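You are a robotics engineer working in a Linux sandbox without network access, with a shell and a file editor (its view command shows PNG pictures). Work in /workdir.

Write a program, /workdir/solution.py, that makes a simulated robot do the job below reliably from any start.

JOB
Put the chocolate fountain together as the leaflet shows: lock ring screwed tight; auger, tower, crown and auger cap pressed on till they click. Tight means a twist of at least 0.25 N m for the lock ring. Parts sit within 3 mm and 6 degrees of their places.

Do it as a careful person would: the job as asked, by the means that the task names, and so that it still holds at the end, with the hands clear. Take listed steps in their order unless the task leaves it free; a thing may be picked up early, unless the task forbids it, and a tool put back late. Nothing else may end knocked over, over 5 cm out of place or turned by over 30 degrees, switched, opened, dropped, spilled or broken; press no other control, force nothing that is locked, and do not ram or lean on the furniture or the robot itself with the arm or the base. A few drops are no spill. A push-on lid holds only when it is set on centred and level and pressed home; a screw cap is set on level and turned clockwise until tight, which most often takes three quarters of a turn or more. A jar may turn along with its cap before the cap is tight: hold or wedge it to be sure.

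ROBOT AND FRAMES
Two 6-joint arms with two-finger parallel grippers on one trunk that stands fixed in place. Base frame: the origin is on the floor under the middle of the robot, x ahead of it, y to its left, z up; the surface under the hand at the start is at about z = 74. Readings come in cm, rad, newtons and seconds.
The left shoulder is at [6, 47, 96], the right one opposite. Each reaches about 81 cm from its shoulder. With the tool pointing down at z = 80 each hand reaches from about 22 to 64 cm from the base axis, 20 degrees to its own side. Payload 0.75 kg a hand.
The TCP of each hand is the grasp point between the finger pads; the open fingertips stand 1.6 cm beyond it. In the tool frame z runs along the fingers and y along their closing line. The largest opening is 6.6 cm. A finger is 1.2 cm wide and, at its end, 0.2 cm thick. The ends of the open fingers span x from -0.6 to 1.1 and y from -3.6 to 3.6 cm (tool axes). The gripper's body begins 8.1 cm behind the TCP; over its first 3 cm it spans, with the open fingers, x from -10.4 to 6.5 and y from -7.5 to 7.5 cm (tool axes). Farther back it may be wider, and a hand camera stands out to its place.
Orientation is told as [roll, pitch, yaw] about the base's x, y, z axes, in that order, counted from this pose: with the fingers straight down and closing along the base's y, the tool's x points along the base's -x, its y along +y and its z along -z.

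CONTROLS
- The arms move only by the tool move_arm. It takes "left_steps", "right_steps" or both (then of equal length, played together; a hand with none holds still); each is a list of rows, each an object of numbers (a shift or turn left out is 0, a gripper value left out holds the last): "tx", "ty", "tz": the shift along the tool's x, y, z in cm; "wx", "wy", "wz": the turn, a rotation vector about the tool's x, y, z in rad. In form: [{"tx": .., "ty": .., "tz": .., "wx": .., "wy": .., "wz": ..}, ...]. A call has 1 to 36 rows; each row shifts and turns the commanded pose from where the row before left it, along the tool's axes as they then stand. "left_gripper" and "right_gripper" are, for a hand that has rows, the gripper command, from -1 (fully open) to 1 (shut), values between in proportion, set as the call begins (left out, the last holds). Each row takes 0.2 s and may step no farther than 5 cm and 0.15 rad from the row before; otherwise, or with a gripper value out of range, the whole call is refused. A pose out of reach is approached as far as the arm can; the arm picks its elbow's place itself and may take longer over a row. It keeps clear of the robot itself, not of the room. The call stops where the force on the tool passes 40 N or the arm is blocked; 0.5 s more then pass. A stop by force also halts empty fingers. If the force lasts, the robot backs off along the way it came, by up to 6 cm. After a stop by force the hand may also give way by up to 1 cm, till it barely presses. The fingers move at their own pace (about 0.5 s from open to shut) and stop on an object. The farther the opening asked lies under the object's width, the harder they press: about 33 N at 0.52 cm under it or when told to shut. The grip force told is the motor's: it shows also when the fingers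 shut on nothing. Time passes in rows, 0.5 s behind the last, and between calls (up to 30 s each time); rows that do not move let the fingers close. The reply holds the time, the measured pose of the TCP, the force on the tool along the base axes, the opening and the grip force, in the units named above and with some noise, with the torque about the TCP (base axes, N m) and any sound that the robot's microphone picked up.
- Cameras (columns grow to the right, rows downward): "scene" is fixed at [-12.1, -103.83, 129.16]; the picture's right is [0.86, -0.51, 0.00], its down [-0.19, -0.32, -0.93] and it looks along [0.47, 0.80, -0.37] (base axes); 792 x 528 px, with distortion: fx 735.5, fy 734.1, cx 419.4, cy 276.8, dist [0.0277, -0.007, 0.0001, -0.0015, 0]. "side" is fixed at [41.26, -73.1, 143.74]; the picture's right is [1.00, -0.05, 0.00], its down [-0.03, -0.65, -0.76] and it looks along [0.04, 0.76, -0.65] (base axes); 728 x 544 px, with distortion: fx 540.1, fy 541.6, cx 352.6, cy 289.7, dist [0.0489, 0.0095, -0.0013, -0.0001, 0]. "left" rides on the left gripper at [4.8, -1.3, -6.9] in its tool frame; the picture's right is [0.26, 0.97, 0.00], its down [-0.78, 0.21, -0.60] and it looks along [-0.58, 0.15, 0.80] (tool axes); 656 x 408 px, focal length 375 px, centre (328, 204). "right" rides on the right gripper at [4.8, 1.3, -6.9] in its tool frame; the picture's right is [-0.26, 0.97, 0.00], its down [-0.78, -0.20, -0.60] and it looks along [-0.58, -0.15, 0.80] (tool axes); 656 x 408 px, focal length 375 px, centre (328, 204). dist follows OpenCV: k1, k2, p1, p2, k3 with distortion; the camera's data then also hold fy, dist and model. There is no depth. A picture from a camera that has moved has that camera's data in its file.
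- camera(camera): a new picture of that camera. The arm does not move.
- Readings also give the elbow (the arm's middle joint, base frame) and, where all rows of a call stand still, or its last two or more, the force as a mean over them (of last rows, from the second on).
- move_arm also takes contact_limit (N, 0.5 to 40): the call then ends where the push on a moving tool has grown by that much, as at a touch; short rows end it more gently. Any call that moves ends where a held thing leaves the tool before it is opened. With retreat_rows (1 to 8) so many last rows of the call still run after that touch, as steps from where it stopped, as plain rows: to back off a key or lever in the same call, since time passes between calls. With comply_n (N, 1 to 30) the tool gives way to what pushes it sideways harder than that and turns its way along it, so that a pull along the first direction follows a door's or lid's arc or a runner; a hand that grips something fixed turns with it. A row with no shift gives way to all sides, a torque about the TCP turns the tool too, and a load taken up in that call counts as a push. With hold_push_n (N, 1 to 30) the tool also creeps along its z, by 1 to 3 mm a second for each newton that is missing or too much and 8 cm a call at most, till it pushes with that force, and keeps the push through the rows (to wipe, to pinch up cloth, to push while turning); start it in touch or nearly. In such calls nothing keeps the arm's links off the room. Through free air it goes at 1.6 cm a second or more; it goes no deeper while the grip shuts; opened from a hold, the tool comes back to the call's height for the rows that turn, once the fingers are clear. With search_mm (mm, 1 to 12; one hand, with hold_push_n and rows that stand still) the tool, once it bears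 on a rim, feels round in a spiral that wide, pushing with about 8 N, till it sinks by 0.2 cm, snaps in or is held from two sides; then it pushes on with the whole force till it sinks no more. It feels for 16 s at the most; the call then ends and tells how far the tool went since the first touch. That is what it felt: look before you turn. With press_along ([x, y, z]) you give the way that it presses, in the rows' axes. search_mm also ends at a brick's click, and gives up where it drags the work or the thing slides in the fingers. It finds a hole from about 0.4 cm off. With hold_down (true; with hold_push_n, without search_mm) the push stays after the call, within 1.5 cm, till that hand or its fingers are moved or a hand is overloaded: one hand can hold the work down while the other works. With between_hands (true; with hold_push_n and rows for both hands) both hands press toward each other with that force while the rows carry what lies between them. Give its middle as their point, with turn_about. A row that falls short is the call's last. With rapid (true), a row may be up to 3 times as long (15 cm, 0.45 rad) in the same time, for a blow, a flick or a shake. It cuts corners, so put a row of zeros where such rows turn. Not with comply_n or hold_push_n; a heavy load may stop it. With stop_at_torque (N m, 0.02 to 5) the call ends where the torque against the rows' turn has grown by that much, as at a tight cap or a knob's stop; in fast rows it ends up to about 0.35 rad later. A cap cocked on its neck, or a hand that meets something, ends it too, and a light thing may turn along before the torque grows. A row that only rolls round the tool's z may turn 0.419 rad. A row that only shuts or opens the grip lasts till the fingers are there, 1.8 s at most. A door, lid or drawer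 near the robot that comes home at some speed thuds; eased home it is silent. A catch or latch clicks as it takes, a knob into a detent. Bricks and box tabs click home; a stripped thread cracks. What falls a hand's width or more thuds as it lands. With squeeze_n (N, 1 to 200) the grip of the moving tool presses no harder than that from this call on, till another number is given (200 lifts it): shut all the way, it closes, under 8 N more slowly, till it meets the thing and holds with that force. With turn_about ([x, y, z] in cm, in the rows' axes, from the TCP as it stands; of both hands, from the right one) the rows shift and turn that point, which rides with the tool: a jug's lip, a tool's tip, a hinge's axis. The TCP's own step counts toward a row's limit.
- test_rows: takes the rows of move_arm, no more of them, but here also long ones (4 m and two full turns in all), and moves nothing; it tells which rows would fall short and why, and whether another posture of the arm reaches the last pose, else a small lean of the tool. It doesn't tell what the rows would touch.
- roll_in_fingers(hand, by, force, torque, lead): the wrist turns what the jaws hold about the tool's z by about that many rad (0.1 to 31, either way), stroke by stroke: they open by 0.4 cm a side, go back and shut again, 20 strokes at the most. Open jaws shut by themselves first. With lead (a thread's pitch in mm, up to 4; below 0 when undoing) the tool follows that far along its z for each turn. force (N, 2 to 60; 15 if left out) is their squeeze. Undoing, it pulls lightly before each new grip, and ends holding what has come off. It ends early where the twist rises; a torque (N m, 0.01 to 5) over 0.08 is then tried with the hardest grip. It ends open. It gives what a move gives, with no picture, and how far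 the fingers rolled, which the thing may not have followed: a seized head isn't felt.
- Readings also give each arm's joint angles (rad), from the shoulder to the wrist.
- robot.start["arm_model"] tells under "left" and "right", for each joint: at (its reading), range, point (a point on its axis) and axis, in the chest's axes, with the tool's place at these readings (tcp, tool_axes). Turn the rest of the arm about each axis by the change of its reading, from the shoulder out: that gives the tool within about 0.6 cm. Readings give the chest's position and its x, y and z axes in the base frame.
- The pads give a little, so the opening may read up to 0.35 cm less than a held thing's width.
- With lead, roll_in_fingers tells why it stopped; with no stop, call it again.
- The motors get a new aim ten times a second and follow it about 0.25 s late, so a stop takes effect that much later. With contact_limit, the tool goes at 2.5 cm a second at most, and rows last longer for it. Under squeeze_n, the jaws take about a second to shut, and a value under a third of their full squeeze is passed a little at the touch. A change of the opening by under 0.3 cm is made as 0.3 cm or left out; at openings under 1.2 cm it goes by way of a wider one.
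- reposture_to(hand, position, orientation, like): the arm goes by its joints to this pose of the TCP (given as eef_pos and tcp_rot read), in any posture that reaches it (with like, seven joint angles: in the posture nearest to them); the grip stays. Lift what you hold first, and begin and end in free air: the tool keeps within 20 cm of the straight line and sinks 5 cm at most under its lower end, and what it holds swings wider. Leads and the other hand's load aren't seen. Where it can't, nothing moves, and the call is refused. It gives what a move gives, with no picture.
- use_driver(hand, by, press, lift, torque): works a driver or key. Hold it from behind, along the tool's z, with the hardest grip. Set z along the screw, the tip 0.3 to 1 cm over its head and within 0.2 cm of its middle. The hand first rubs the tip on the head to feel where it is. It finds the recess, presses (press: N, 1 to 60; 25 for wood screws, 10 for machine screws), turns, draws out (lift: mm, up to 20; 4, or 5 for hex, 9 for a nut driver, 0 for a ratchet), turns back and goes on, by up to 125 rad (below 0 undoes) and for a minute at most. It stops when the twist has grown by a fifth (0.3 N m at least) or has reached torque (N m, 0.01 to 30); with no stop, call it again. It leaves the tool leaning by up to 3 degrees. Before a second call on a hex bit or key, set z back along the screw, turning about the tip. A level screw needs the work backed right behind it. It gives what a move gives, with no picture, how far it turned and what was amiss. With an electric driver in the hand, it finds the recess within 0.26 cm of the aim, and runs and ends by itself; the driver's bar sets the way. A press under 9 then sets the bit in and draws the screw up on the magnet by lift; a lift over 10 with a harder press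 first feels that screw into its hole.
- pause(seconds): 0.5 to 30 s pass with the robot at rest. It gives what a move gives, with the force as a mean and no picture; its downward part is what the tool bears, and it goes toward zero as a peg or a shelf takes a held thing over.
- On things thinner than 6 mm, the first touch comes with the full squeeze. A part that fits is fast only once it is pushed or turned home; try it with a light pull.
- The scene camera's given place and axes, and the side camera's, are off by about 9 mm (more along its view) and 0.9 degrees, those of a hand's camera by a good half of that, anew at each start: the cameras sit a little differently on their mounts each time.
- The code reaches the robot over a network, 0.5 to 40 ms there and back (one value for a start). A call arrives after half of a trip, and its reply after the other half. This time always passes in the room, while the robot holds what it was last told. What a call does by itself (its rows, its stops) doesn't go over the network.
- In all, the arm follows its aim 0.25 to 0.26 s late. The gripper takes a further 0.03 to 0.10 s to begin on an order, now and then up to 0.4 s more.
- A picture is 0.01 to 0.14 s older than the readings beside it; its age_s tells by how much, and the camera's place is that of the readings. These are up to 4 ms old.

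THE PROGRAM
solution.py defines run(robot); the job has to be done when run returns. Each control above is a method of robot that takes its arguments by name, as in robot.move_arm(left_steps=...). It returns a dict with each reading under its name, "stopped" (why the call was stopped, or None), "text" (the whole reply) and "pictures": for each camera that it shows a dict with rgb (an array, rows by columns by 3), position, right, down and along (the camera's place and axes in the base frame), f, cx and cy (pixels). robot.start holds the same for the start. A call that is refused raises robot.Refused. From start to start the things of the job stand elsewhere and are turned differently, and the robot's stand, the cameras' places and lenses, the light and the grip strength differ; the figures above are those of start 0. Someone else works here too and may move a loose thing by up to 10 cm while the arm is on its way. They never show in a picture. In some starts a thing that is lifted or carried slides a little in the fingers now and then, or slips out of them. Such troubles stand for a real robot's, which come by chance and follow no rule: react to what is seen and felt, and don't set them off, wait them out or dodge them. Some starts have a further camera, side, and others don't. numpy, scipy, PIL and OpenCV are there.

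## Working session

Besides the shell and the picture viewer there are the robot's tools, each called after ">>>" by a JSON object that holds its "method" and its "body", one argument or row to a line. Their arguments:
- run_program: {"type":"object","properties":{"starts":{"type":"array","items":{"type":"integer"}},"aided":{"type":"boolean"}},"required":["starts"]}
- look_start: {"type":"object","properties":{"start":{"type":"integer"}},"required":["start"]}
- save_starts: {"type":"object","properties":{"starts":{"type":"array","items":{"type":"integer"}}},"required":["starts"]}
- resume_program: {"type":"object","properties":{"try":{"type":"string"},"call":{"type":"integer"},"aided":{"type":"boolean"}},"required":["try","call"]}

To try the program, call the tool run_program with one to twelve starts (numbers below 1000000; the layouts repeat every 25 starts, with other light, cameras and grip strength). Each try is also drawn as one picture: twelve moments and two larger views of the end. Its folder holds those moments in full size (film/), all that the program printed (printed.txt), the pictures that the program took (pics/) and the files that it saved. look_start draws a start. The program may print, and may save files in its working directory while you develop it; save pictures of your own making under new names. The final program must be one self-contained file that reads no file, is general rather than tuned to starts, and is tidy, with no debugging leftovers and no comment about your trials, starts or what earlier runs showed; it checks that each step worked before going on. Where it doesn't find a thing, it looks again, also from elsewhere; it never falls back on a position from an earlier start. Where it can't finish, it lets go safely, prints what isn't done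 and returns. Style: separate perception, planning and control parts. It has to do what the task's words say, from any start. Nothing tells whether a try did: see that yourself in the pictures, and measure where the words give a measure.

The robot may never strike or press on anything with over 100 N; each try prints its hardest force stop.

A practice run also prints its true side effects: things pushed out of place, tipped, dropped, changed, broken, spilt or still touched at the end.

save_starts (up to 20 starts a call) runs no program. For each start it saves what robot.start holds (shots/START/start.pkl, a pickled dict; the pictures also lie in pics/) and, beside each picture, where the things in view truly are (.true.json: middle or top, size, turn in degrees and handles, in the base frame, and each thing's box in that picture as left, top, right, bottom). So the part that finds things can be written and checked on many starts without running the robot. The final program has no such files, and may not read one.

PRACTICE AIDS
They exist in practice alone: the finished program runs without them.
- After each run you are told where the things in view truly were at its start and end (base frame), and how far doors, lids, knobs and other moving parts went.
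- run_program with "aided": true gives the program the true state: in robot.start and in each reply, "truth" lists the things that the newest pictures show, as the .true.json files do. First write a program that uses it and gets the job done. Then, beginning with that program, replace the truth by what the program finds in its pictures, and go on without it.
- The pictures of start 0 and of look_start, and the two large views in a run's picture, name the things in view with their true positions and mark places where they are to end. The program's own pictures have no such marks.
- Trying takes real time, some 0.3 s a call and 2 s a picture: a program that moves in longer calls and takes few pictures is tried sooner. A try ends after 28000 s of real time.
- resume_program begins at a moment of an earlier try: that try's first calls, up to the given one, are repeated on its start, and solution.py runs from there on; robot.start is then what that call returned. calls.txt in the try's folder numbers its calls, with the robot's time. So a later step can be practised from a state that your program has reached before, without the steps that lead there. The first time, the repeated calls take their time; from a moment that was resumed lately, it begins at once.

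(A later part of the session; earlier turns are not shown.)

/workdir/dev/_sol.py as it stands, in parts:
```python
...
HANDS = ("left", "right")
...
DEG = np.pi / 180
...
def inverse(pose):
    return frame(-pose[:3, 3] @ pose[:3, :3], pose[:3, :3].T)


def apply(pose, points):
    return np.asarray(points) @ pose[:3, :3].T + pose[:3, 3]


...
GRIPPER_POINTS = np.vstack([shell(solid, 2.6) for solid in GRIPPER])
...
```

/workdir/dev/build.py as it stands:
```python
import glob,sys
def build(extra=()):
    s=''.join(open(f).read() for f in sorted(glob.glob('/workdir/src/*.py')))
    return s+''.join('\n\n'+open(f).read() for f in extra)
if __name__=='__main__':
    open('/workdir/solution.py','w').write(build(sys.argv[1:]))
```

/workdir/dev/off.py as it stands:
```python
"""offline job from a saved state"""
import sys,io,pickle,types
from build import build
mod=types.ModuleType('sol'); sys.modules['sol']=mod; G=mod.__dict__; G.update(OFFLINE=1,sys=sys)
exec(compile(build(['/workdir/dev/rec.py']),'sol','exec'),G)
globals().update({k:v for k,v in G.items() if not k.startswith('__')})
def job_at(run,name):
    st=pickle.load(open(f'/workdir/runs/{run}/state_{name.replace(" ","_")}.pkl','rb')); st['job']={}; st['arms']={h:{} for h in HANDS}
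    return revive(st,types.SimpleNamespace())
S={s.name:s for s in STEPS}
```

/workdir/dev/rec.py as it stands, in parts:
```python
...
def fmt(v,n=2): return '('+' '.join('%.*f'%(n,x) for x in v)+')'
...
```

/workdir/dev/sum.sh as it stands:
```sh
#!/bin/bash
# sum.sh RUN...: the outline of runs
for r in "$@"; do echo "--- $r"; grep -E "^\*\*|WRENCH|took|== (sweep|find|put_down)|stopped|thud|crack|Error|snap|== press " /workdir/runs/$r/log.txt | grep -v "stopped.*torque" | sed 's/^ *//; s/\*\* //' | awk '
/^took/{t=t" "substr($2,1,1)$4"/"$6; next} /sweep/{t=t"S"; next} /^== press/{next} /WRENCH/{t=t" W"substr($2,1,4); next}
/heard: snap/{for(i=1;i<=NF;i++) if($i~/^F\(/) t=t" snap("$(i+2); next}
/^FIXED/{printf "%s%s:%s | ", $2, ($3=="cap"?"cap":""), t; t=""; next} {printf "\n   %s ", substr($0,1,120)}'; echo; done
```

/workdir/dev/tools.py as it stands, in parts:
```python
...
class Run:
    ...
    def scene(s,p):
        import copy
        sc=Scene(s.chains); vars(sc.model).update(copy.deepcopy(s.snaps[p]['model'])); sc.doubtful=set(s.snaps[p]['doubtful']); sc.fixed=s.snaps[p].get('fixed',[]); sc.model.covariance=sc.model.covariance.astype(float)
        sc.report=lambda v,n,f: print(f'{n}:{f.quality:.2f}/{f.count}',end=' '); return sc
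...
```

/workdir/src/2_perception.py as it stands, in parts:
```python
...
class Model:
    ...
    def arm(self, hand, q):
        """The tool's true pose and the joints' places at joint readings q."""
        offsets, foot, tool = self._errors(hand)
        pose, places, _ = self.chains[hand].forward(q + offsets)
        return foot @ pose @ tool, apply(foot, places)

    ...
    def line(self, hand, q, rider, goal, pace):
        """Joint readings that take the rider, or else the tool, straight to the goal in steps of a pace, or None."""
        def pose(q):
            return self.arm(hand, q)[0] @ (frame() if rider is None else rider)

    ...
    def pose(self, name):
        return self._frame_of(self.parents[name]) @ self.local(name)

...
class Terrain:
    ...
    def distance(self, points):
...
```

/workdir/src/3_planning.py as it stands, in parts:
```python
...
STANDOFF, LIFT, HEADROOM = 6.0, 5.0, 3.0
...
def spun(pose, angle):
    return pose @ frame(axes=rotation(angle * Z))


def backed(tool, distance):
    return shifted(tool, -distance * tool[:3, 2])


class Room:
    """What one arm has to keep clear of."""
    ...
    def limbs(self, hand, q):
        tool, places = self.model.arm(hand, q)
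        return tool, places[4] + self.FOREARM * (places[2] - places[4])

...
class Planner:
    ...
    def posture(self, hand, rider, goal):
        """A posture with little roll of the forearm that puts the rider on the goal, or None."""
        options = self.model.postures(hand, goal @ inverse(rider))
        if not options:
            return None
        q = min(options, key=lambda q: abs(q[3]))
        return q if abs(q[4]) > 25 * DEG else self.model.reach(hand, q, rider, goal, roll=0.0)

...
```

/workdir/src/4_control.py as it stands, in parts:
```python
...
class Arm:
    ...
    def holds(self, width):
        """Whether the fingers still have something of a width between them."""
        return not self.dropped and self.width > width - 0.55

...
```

```bash
cd /workdir/dev; ./sum.sh 026_start{7,8,9,6,10,13,14} | cut -c1-330; echo; awk '/== (mount|thread|screw|press|set_down|sweep|let_go|bring|watch)/{ph=$0} /baseyaw/{y=$0; sub(/.*baseyaw /,"",y); y=y+0; if(y!=l){print ph, "->", y}; l=y}' ../runs/026_start8/log.txt; cat > g5.py <<'E'
from off import *
w=sys.stdout.write
job=job_at('026_start12','lock ring'); P=job.planner; m=job.model; step=S['lock ring']
for n in m.parents: w(f'{n} {fmt(m.pose(n)[:3,3],1)} {n in job.scene.doubtful}\n')
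for hand in HANDS:
    room=Room(job.scene,hand)
    for tilt in (0,15,30,44,60):
        hold=step.holds[0]; grasp=hold.tool(tilt*DEG); out=[]
        for spin in np.arange(24)*15*DEG:
            q=P.posture(hand,inverse(grasp),spun(m.pose(step.name),spin))
            if q is None: continue
            tool=m.arm(hand,q)[0]; away=m.line(hand,q,None,backed(tool,STANDOFF),STANDOFF)
            pts=apply(tool,GRIPPER_POINTS); fore=room.limbs(hand,q)[1]
            out.append('%.0f:b%.1f t%.1f f%.1f%s'%(np.degrees(np.arctan2(-tool[1,0],-tool[0,0])),room.distance(pts),room.terrain.distance(pts).min(),room.distance(fore)-3.8,'' if away else 'X'))
        w(f'{hand} {tilt} '+' | '.join(out)+'\n')
E
python g5.py
```

```text
--- 026_start7
basin: l10/0.0 | sealing: l30/5.9 | lock: l8/0.0 l0/1.2 W0.63 | auger: l75/0.0 snap(16) | tower: r55/2.7 snap(19) | large: r55/0.5SS | medium: r50/0.1 | small: r40/0.0 | crown: r50/1.5 l12/0.3 snap(21) | augercap: l20/0.0S l20/0.4 snap(18) | 
   SAID The fountain is put together. 
--- 026_start8
basin: l10/0.0 | sealing: l16/0.0 | lock: l24/0.0 l30/3.1 W0.07 W0.37 W0.54 | auger: l90/0.0 snap(23) | tower: r-90/3.4 snap(19) | large: r55/0.4 | medium: r50/0.1 | small: r50/0.4 | crown: r50/0.2S l28/0.7 snap(17) | augercap: l30/0.0S l28/0.7 snap(16) | 
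   SAID The fountain is put together. 
--- 026_start9
basin: l0/0.0 | sealing: l0/0.0 | lock: l30/0.8 l0/1.2 W0.64 | auger: l15/0.0 snap(14) | tower: r-90/4.6 snap(19) | large: r55/0.6S | medium: r50/0.3 | small: r40/0.4S | crown: r40/0.0 l12/0.1 snap(21) | augercap: l10/0.0 l12/0.1 snap(17) | 
   SAID The fountain is put together. 
--- 026_start6
basin: l0/0.0 | sealing: l24/1.6 | lock: l16/0.0 l8/1.8 W0.63 | auger: l90/0.0 snap(19) | tower: r65/0.4 snap(21) | large: r55/0.9 | medium: r50/0.1 | small: r50/0.4 | crown: r45/0.1 l20/0.4 snap(21) | augercap: l20/0.0S l20/0.4 snap(21) | 
   SAID The fountain is put together. 
--- 026_start10
basin: l10/0.0 | sealing: l16/0.1S | lock: l30/1.4 l0/1.2 W0.67 | auger: l90/0.0 snap(20) | tower: r65/0.4 snap(16) | large: r55/0.6 | medium: r50/0.1 | small: r30/0.2 | 
   == find crown crown: r40/0.0 l12/0.1 snap(21) | augercap: l30/0.0S l12/0.1 snap(21) | 
   SAID The fountain is put together. 
--- 026_start13
basin: l0/0.0 | sealing: l8/0.0S | 
   SAID lock ring: the lock ring is not where it was 
   == find lock ring lock: l30/1.6 l8/2.2 W0.56 | 
   SAID auger: the auger is not where it was 
   == find auger auger: l75/1.0 snap(23) | tower: r65/0.5 snap(21) | large: r55/0.4 | medium: r50/0.1 | small: r40/0.0 | crown: r40/0.2 l12/0.1 snap(22) | augercap: l40/0.0SSS l12/0.3 snap(14) | 
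   SAID The fountain is put together. 
--- 026_start14
basin: l10/0.0 | sealing: l8/0.0 | lock: l8/0.0 l0/1.2 W0.76 | auger: l15/0.0S snap(17) | 
   SAID tower: the tower is not where it was 
   == find tower tower: r-60/1.2 snap(14) | large: r55/0.6 | medium: r50/0.1 | small: r40/0.1 | crown: r45/0.1 l12/0.1 snap(30) | augercap: l20/0.0 l12/0.3 snap(22) | 
   SAID The fountain is put together. 

== bring basin -> 165
== watch right 0.0 -> 163
== watch right 0.0 -> 162
== watch right 0.0 -> 160
== watch right 0.0 -> 154
== watch right 0.0 -> 151
== watch right 0.0 -> 147
== watch right 0.0 -> 145
== watch right 0.0 -> 148
== let_go lock ring base -> 147
base (43.8 13.8 74.0) False
basin (43.8 13.7 80.2) False
large tier (34.3 -8.3 74.0) False
medium tier (54.7 -11.3 74.0) False
small tier (32.6 -33.6 74.0) False
tower (71.0 -28.2 77.0) False
crown (42.3 -28.0 74.0) False
lock ring (59.0 7.0 74.0) False
sealing ring (43.8 13.8 80.6) False
auger cap (51.2 27.1 74.0) False
auger (64.2 32.6 74.5) False
block (64.2 32.6 74.0) False
left 0 
left 15 
left 30 0:b0.0 t11.2 f5.0 | -75:b0.0 t5.8 f5.9 | -60:b0.0 t7.1 f5.1 | -45:b0.0 t8.1 f5.0 | -30:b0.0 t8.9 f5.2 | -15:b0.0 t10.2 f5.2
left 44 0:b0.0 t13.3 f2.2 | -75:b0.0 t5.8 f3.6 | -60:b0.0 t7.3 f2.1 | -43:b0.0 t8.5 f2.7 | -32:b0.0 t10.4 f2.6 | -15:b0.0 t11.4 f2.7
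left 60 0:b-0.8 t14.9 f-2.1 | -75:b-0.8 t5.4 f2.4 | -60:b-0.8 t7.3 f-1.5 | -44:b-0.8 t9.2 f-1.0 | -31:b-0.8 t11.2 f-1.7 | -15:b-0.8 t13.0 f-1.2
right 0 
right 15 
right 30 
right 44 
right 60 
```

View /workdir/runs/026_start12/film.png

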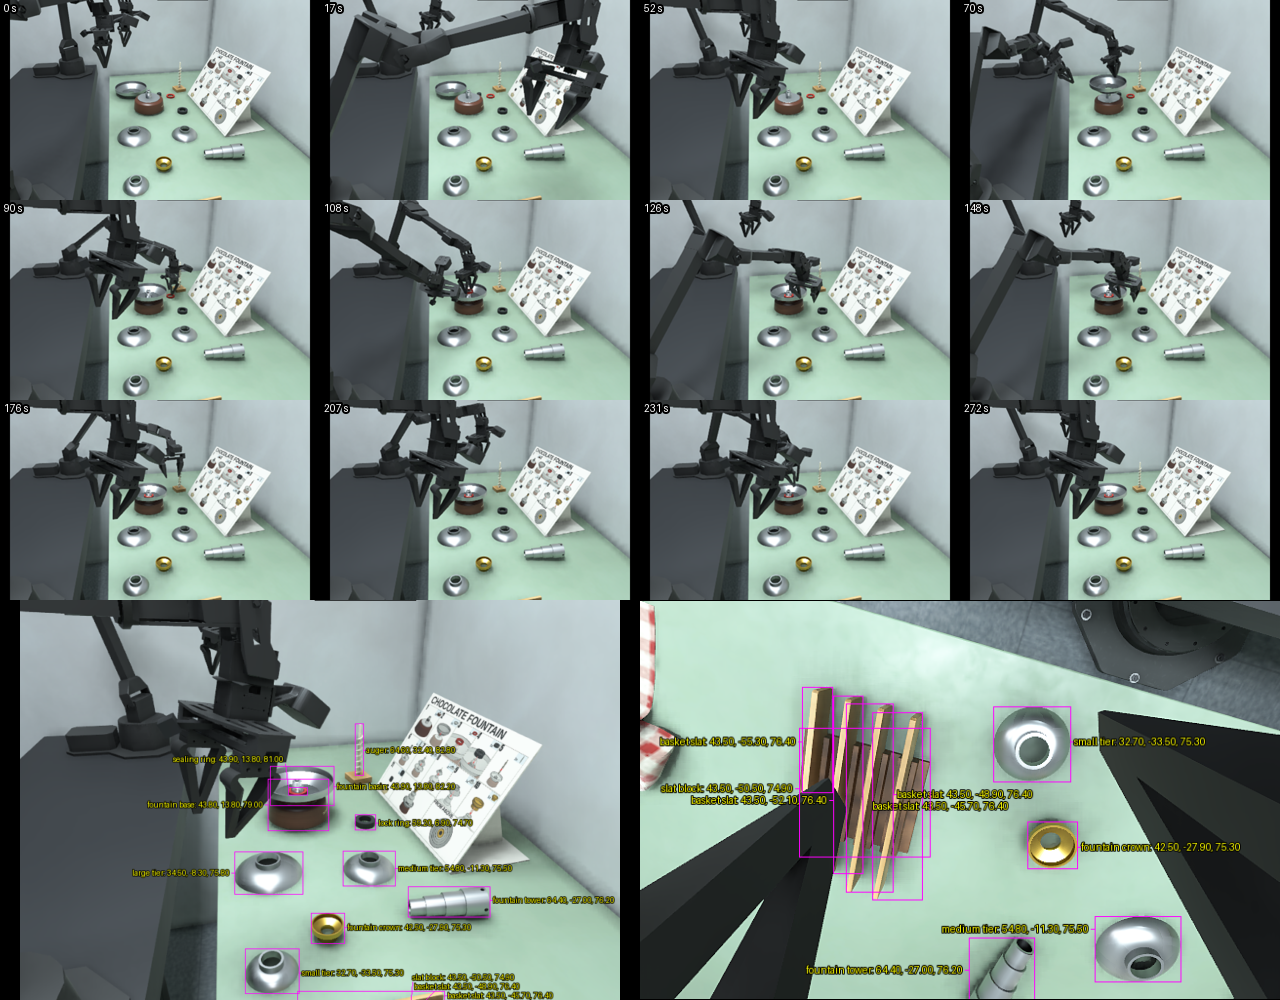

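```bash
cd /workdir/runs; sed -n '/== screw/,/FIXED lock/p' 026_start8/log.txt | grep -v " P[0-9]" | cut -c1-135 | sed 's/the commanded.*//' | sed -n '1,200p' | grep -v "move l1 .* w 6"; for p in "026_start13 lock.ring" "026_start13 auger" "026_start14 tower"; do set -- $p; grep -B7 -A9 "SAID $2: " $1/log.txt | grep -E " P[0-9]|SAID|spotted" | cut -c1-170; done
```

```text
== screw lock ring
== watch right 0.0
  #170 t=161.5 repo r0 (53.82 -11.18 92.00) F(-10 -5 -0) T0.04 w 6.6 0.0
    > lock ring mid(0.03 0.01 7.97) foot(0.03 0.01) lean(0.2 0.1) TRUE(0.0 0.0 8.0) tilt 0 yaw 33.0 baseyaw 165.0
  #173 t=162.9 move l2 (52.32 6.30 84.09) F(4 -4 12) T-0.06 w 4.84 32.3
  #174 t=165.9 move l10 (52.69 6.37 84.02) F(-8 5 8) T0.17 w 4.84 32.7
  #175 t=167.0 move l3 (52.68 6.37 84.02) F(8 -4 3) T-0.16 w 4.84 32.8
    > lock ring mid(0.03 0.01 7.94) foot(0.03 0.01) lean(-0.1 0.1) TRUE(0.0 0.0 8.0) tilt 0 yaw -36.0 baseyaw 165.0
  #179 t=173.0 move l20 (52.38 5.97 84.01) F(-9 12 1) T-0.11 w 6.25 0.0
    settled True (-0.08 0.05 -0.01) (0.2 -0.3) q (50 62 35 -30 78 84)
  #180 t=174.5 move l1 (52.33 5.95 83.92) F(-9 13 0) T-0.10 w 4.88 33.0
  #181 t=175.5 move l2 (52.37 5.98 83.89) F(6 -3 16) T-0.03 w 4.88 32.4
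  #182 t=180.9 move l20 (52.52 6.23 83.74) F(-10 8 6) T0.18 w 4.91 33.4
  #183 t=182.0 move l3 (52.53 6.24 83.74) F(13 -6 2) T-0.14 w 4.91 32.8
    > lock ring mid(0.03 0.02 7.85) foot(0.03 0.02) lean(0.0 0.0) TRUE(0.0 0.0 7.9) tilt 0 yaw -175.0 baseyaw 163.0
  #187 t=188.4 move l20 (52.24 6.03 83.99) F(-8 11 1) T-0.09 w 6.2 0.0
    settled True (0.01 0.02 0.08) (0.0 -0.4) q (51 59 41 -30 73 82)
  #190 t=191.3 move l1 (52.18 5.89 84.02) F(-0 -1 0) T-0.05 w 4.88 33.1
  #191 t=192.4 move l2 (52.21 5.93 83.99) F(0 3 14) T-0.06 w 4.88 32.9
  #192 t=197.6 move l19 (52.45 6.21 83.85) F(-8 8 5) T0.18 w 4.91 33.2
  #193 t=198.7 move l3 (52.46 6.20 83.85) F(8 -4 1) T-0.19 w 4.91 32.8
    > lock ring mid(0.01 0.00 7.78) foot(0.01 0.00) lean(-0.0 -0.1) TRUE(0.0 0.0 7.8) tilt 0 yaw 53.0 baseyaw 162.0
  #197 t=204.8 move l19 (52.13 5.82 83.79) F(-9 11 1) T-0.12 w 6.2 0.1
    settled True (0.01 0.05 0.03) (-0.1 -0.2) q (51 60 39 -30 75 83)
  #198 t=206.3 move l1 (52.13 5.84 83.82) F(-8 11 1) T-0.15 w 4.86 32.7
  #199 t=207.2 move l2 (52.17 5.87 83.80) F(-1 5 14) T-0.04 w 4.86 33.1
  #200 t=212.8 move l19 (52.22 6.04 83.65) F(-9 8 5) T0.14 w 4.91 32.6
  #201 t=213.9 move l3 (52.23 6.03 83.65) F(7 -2 1) T-0.04 w 4.91 33.2
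    > lock ring mid(0.06 0.04 7.69) foot(0.06 0.04) lean(-0.1 0.1) TRUE(0.0 0.0 7.7) tilt 0 yaw -79.0 baseyaw 160.0
  #205 t=219.9 move l19 (51.92 5.57 83.85) F(-9 10 2) T-0.10 w 6.2 0.1
    settled False (0.06 -0.07 0.30) (-0.0 -0.3) q (51 62 35 -30 78 86)
  #210 t=224.4 move l1 (51.77 5.64 83.44) F(1 -2 1) T0.12 w 4.86 32.7
  #211 t=225.4 move l2 (51.80 5.67 83.39) F(3 2 13) T-0.15 w 4.86 32.9
  #212 t=230.7 move l20 (51.73 5.85 83.25) F(-12 10 7) T0.15 w 4.88 33.2
  #213 t=231.8 move l3 (51.73 5.86 83.25) F(8 -5 1) T-0.20 w 4.88 33.4
    > lock ring mid(0.02 0.00 7.64) foot(0.02 0.00) lean(-0.0 0.0) TRUE(0.0 0.0 7.7) tilt 0 yaw 142.0 baseyaw 154.0
  #217 t=238.2 move l20 (51.38 5.59 83.64) F(-9 12 1) T-0.11 w 6.18 0.1
    settled True (-0.08 -0.06 0.03) (0.1 0.0) q (52 62 36 -30 79 87)
  #218 t=239.6 move l1 (51.40 5.50 83.74) F(0 2 1) T0.03 w 4.88 33.7
  #219 t=240.6 move l2 (51.46 5.54 83.66) F(4 1 12) T-0.04 w 4.88 32.4
  #220 t=245.9 move l20 (51.35 5.62 83.54) F(-7 6 4) T0.14 w 4.91 32.9
  #221 t=247.1 move l3 (51.35 5.62 83.54) F(-6 4 -2) T0.02 w 4.91 33.2
    > lock ring mid(0.02 -0.02 7.57) foot(0.02 -0.02) lean(-0.1 -0.1) TRUE(0.0 0.0 7.6) tilt 0 yaw 2.0 baseyaw 151.0
  #225 t=253.7 move l20 (51.03 5.43 83.67) F(-9 11 0) T-0.09 w 6.2 0.0
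    settled True (-0.06 -0.01 -0.06) (0.2 -0.2) q (52 63 34 -30 80 88)
  #226 t=255.1 move l1 (51.01 5.36 83.64) F(-2 4 1) T0.02 w 4.84 32.8
  #227 t=256.1 move l2 (51.06 5.39 83.59) F(5 -1 14) T0.00 w 4.84 32.5
  #228 t=260.9 move l21 (50.96 5.53 83.48) F(-9 7 6) T0.12 w 4.84 33.2
  #229 t=262.0 move l3 (50.97 5.53 83.48) F(10 -6 1) T-0.04 w 4.84 32.3
    > lock ring mid(0.10 -0.12 7.51) foot(0.10 -0.12) lean(-0.3 0.2) TRUE(0.0 0.0 7.5) tilt 0 yaw -145.0 baseyaw 147.0
  #233 t=264.4 repo l0 (50.90 5.66 83.20) F(-4 2 -1) T-0.05 w 6.25 0.0
  #234 t=267.7 move l13 (50.61 5.64 83.63) F(-6 8 1) T-0.06 w 6.25 0.0
    settled True (-0.01 0.03 -0.06) (0.2 0.1) q (45 41 76 -12 33 22)
  #236 t=269.8 move l1 (50.41 5.52 83.59) F(2 -4 -0) T0.07 w 4.88 33.4
  #237 t=271.1 move l4 (50.43 5.53 83.56) F(4 -3 15) T-0.13 w 4.88 33.0
  #238 t=271.9 move l1 (50.44 5.55 83.54) F(-1 1 16) T0.10 w 4.88 32.8
  #239 t=272.6 move l1 (50.46 5.55 83.54) F(2 -2 18) T0.12 w 4.88 32.9
  #240 t=273.3 move l1 (50.47 5.57 83.53) F(2 -1 21) T0.14 w 4.88 33.3
  #241 t=274.0 move l1 (50.49 5.59 83.52) F(5 -4 24) T0.09 w 4.88 32.9
  #242 t=274.8 move l1 (50.50 5.60 83.51) F(4 -4 24) T0.10 w 4.88 32.8
  #243 t=275.5 move l1 (50.50 5.60 83.49) F(4 -2 26) T0.09 w 4.88 33.1
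  #244 t=276.6 move l3 (50.49 5.61 83.50) F(0 1 2) T0.09 w 4.88 32.5
    WRENCH 0.07455792818480228
  #245 t=277.6 move l2 (50.50 5.61 83.49) F(1 -1 16) T0.05 w 4.88 33.1
  #246 t=280.3 move l11 (50.96 5.70 83.40) F(-2 2 6) T0.24 w 4.88 32.6
  #247 t=281.4 move l3 (50.99 5.68 83.38) F(13 -7 2) T-0.16 w 4.88 32.9
    > lock ring mid(0.03 -0.04 7.44) foot(0.04 -0.04) lean(-0.3 0.0) TRUE(0.0 0.0 7.5) tilt 0 yaw 128.0 baseyaw 147.0
  #251 t=288.1 move l21 (50.55 5.35 83.44) F(-9 12 1) T-0.09 w 6.18 0.1
    settled True (-0.04 -0.04 0.02) (0.2 0.0) q (52 60 40 -31 77 88)
  #252 t=289.5 move l1 (50.60 5.20 83.43) F(8 -12 5) T0.01 w 4.84 32.6
  #253 t=290.5 move l2 (50.62 5.24 83.41) F(8 -5 16) T-0.08 w 4.84 33.4
  #254 t=296.2 move l21 (50.58 5.13 83.23) F(9 -6 0) T-0.81 w 4.82 32.9 stopped in row 21 (left hand): the torque grew by the amount as
  #255 t=297.4 move l3 (50.57 5.12 83.24) F(12 -8 -7) T-0.53 w 4.82 33.4
    > lock ring mid(0.03 -0.06 7.38) foot(0.03 -0.06) lean(-0.0 -0.1) TRUE(0.0 0.0 7.4) tilt 0 yaw 3.0 baseyaw 145.0
  #259 t=299.5 repo l0 (50.52 5.05 83.44) F(-5 3 2) T0.04 w 6.23 0.0
  #260 t=302.4 move l12 (50.28 5.27 83.57) F(-5 8 1) T-0.05 w 6.23 0.0
    settled True (0.04 0.00 0.07) (-0.1 -0.2) q (47 42 74 -20 37 38)
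  #262 t=304.6 move l1 (50.12 5.21 83.29) F(3 -6 3) T0.31 w 4.86 32.9
  #263 t=305.9 move l4 (50.11 5.23 83.27) F(4 -2 14) T-0.36 w 4.88 33.3
  #264 t=306.6 move l1 (50.14 5.27 83.21) F(7 -6 14) T0.51 w 4.88 33.0
  #265 t=307.3 move l1 (50.10 5.29 83.17) F(6 -4 17) T0.29 w 4.88 33.3
  #266 t=308.1 move l1 (50.10 5.33 83.10) F(5 -6 19) T0.21 w 4.86 32.7
  #267 t=308.8 move l1 (50.12 5.34 83.02) F(4 -4 20) T0.42 w 4.84 31.7
  #268 t=309.9 move l3 (50.11 5.34 83.03) F(1 -4 1) T0.52 w 4.84 32.3
    WRENCH 0.37907920596790606
  #269 t=310.9 move l2 (50.12 5.34 83.02) F(5 -4 14) T0.10 w 4.84 31.2
  #270 t=311.8 move l13 (50.15 5.49 83.00) F(-2 3 0) T-0.33 w 4.82 31.2 stopped in row 2 (left hand): the torque grew by the amount ask
  #271 t=312.9 move l3 (50.13 5.51 83.01) F(-2 4 -6) T-0.29 w 4.82 31.0
    > lock ring mid(-0.06 -0.16 7.40) foot(-0.06 -0.17) lean(0.2 0.5) TRUE(0.0 0.0 7.4) tilt 0 yaw 5.0 baseyaw 148.0
  #275 t=315.0 repo l0 (50.15 5.48 83.15) F(-4 3 0) T0.08 w 6.23 0.0
  #276 t=316.7 move l6 (50.39 5.54 83.49) F(-6 9 1) T-0.09 w 6.23 0.0
    settled True (-0.04 0.07 -0.03) (0.3 -0.0) q (51 51 58 -31 60 76)
  #278 t=319.0 move l1 (50.35 5.18 83.37) F(-1 3 -0) T0.02 w 4.84 33.0
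  #279 t=320.3 move l4 (50.38 5.21 83.28) F(10 -7 16) T-0.09 w 4.86 33.1
  #280 t=321.0 move l1 (50.39 5.22 83.26) F(7 -6 17) T0.54 w 4.86 33.0
  #281 t=321.8 move l1 (50.35 5.24 83.19) F(9 -8 18) T0.64 w 4.91 32.9
  #282 t=322.5 move l1 (50.33 5.23 83.11) F(12 -9 19) T0.64 w 4.93 32.5
  #283 t=323.2 move l1 (50.32 5.24 82.91) F(10 -9 22) T0.43 w 4.91 33.1
  #284 t=324.3 move l3 (50.31 5.24 82.91) F(4 -4 1) T0.35 w 4.91 32.9
    WRENCH 0.5419061259405146
== let_go lock ring base
  #286 t=327.2 move l5 (47.60 5.54 88.01) F(7 -9 -2) T-0.11 w 6.6 0.1
    > lock ring mid(0.01 -0.05 7.37) foot(0.00 -0.06) lean(0.2 0.2) TRUE(0.0 0.0 7.4) tilt 0 yaw 4.0 baseyaw 147.0
** FIXED lock ring (0.03 -0.07 -0.01 -0.09 0.43 -0.00)  TRUE(0.0 0.0 7.4) tilt 0 yaw 4.0 baseyaw 147.0 t 327.2
  #132 P61 l lock ring:0.80/178 (disturbed) 
  #134 P62 l lock ring:0.00/285 NOT ['lock ring']
** SAID lock ring: the lock ring is not where it was
  #137 P63 l 
lock ring spotted 0.93:0.97/90   #138 t=149.2 move l1 (59.10 36.04 99.78) F(7 -0 -0) T-0.11 w 6.42 0.0
  #140 P64 l lock ring:0.93/120 
  #259 P103 l auger:0.59/59 NOT ['auger']
** SAID auger: the auger is not where it was
  #264 P104 l basin:1.00/25 auger cap:1.00/26 
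auger spotted 0.55:0.83/99   #265 t=346.0 repo l0 (45.58 36.74 100.37) F(1 -1 3) T-0.06 w 6.6 0.0
  #300 P124 r small tier:0.97/88 tower:0.55/359 crown:0.69/154 NOT ['tower']
** SAID tower: the tower is not where it was
```

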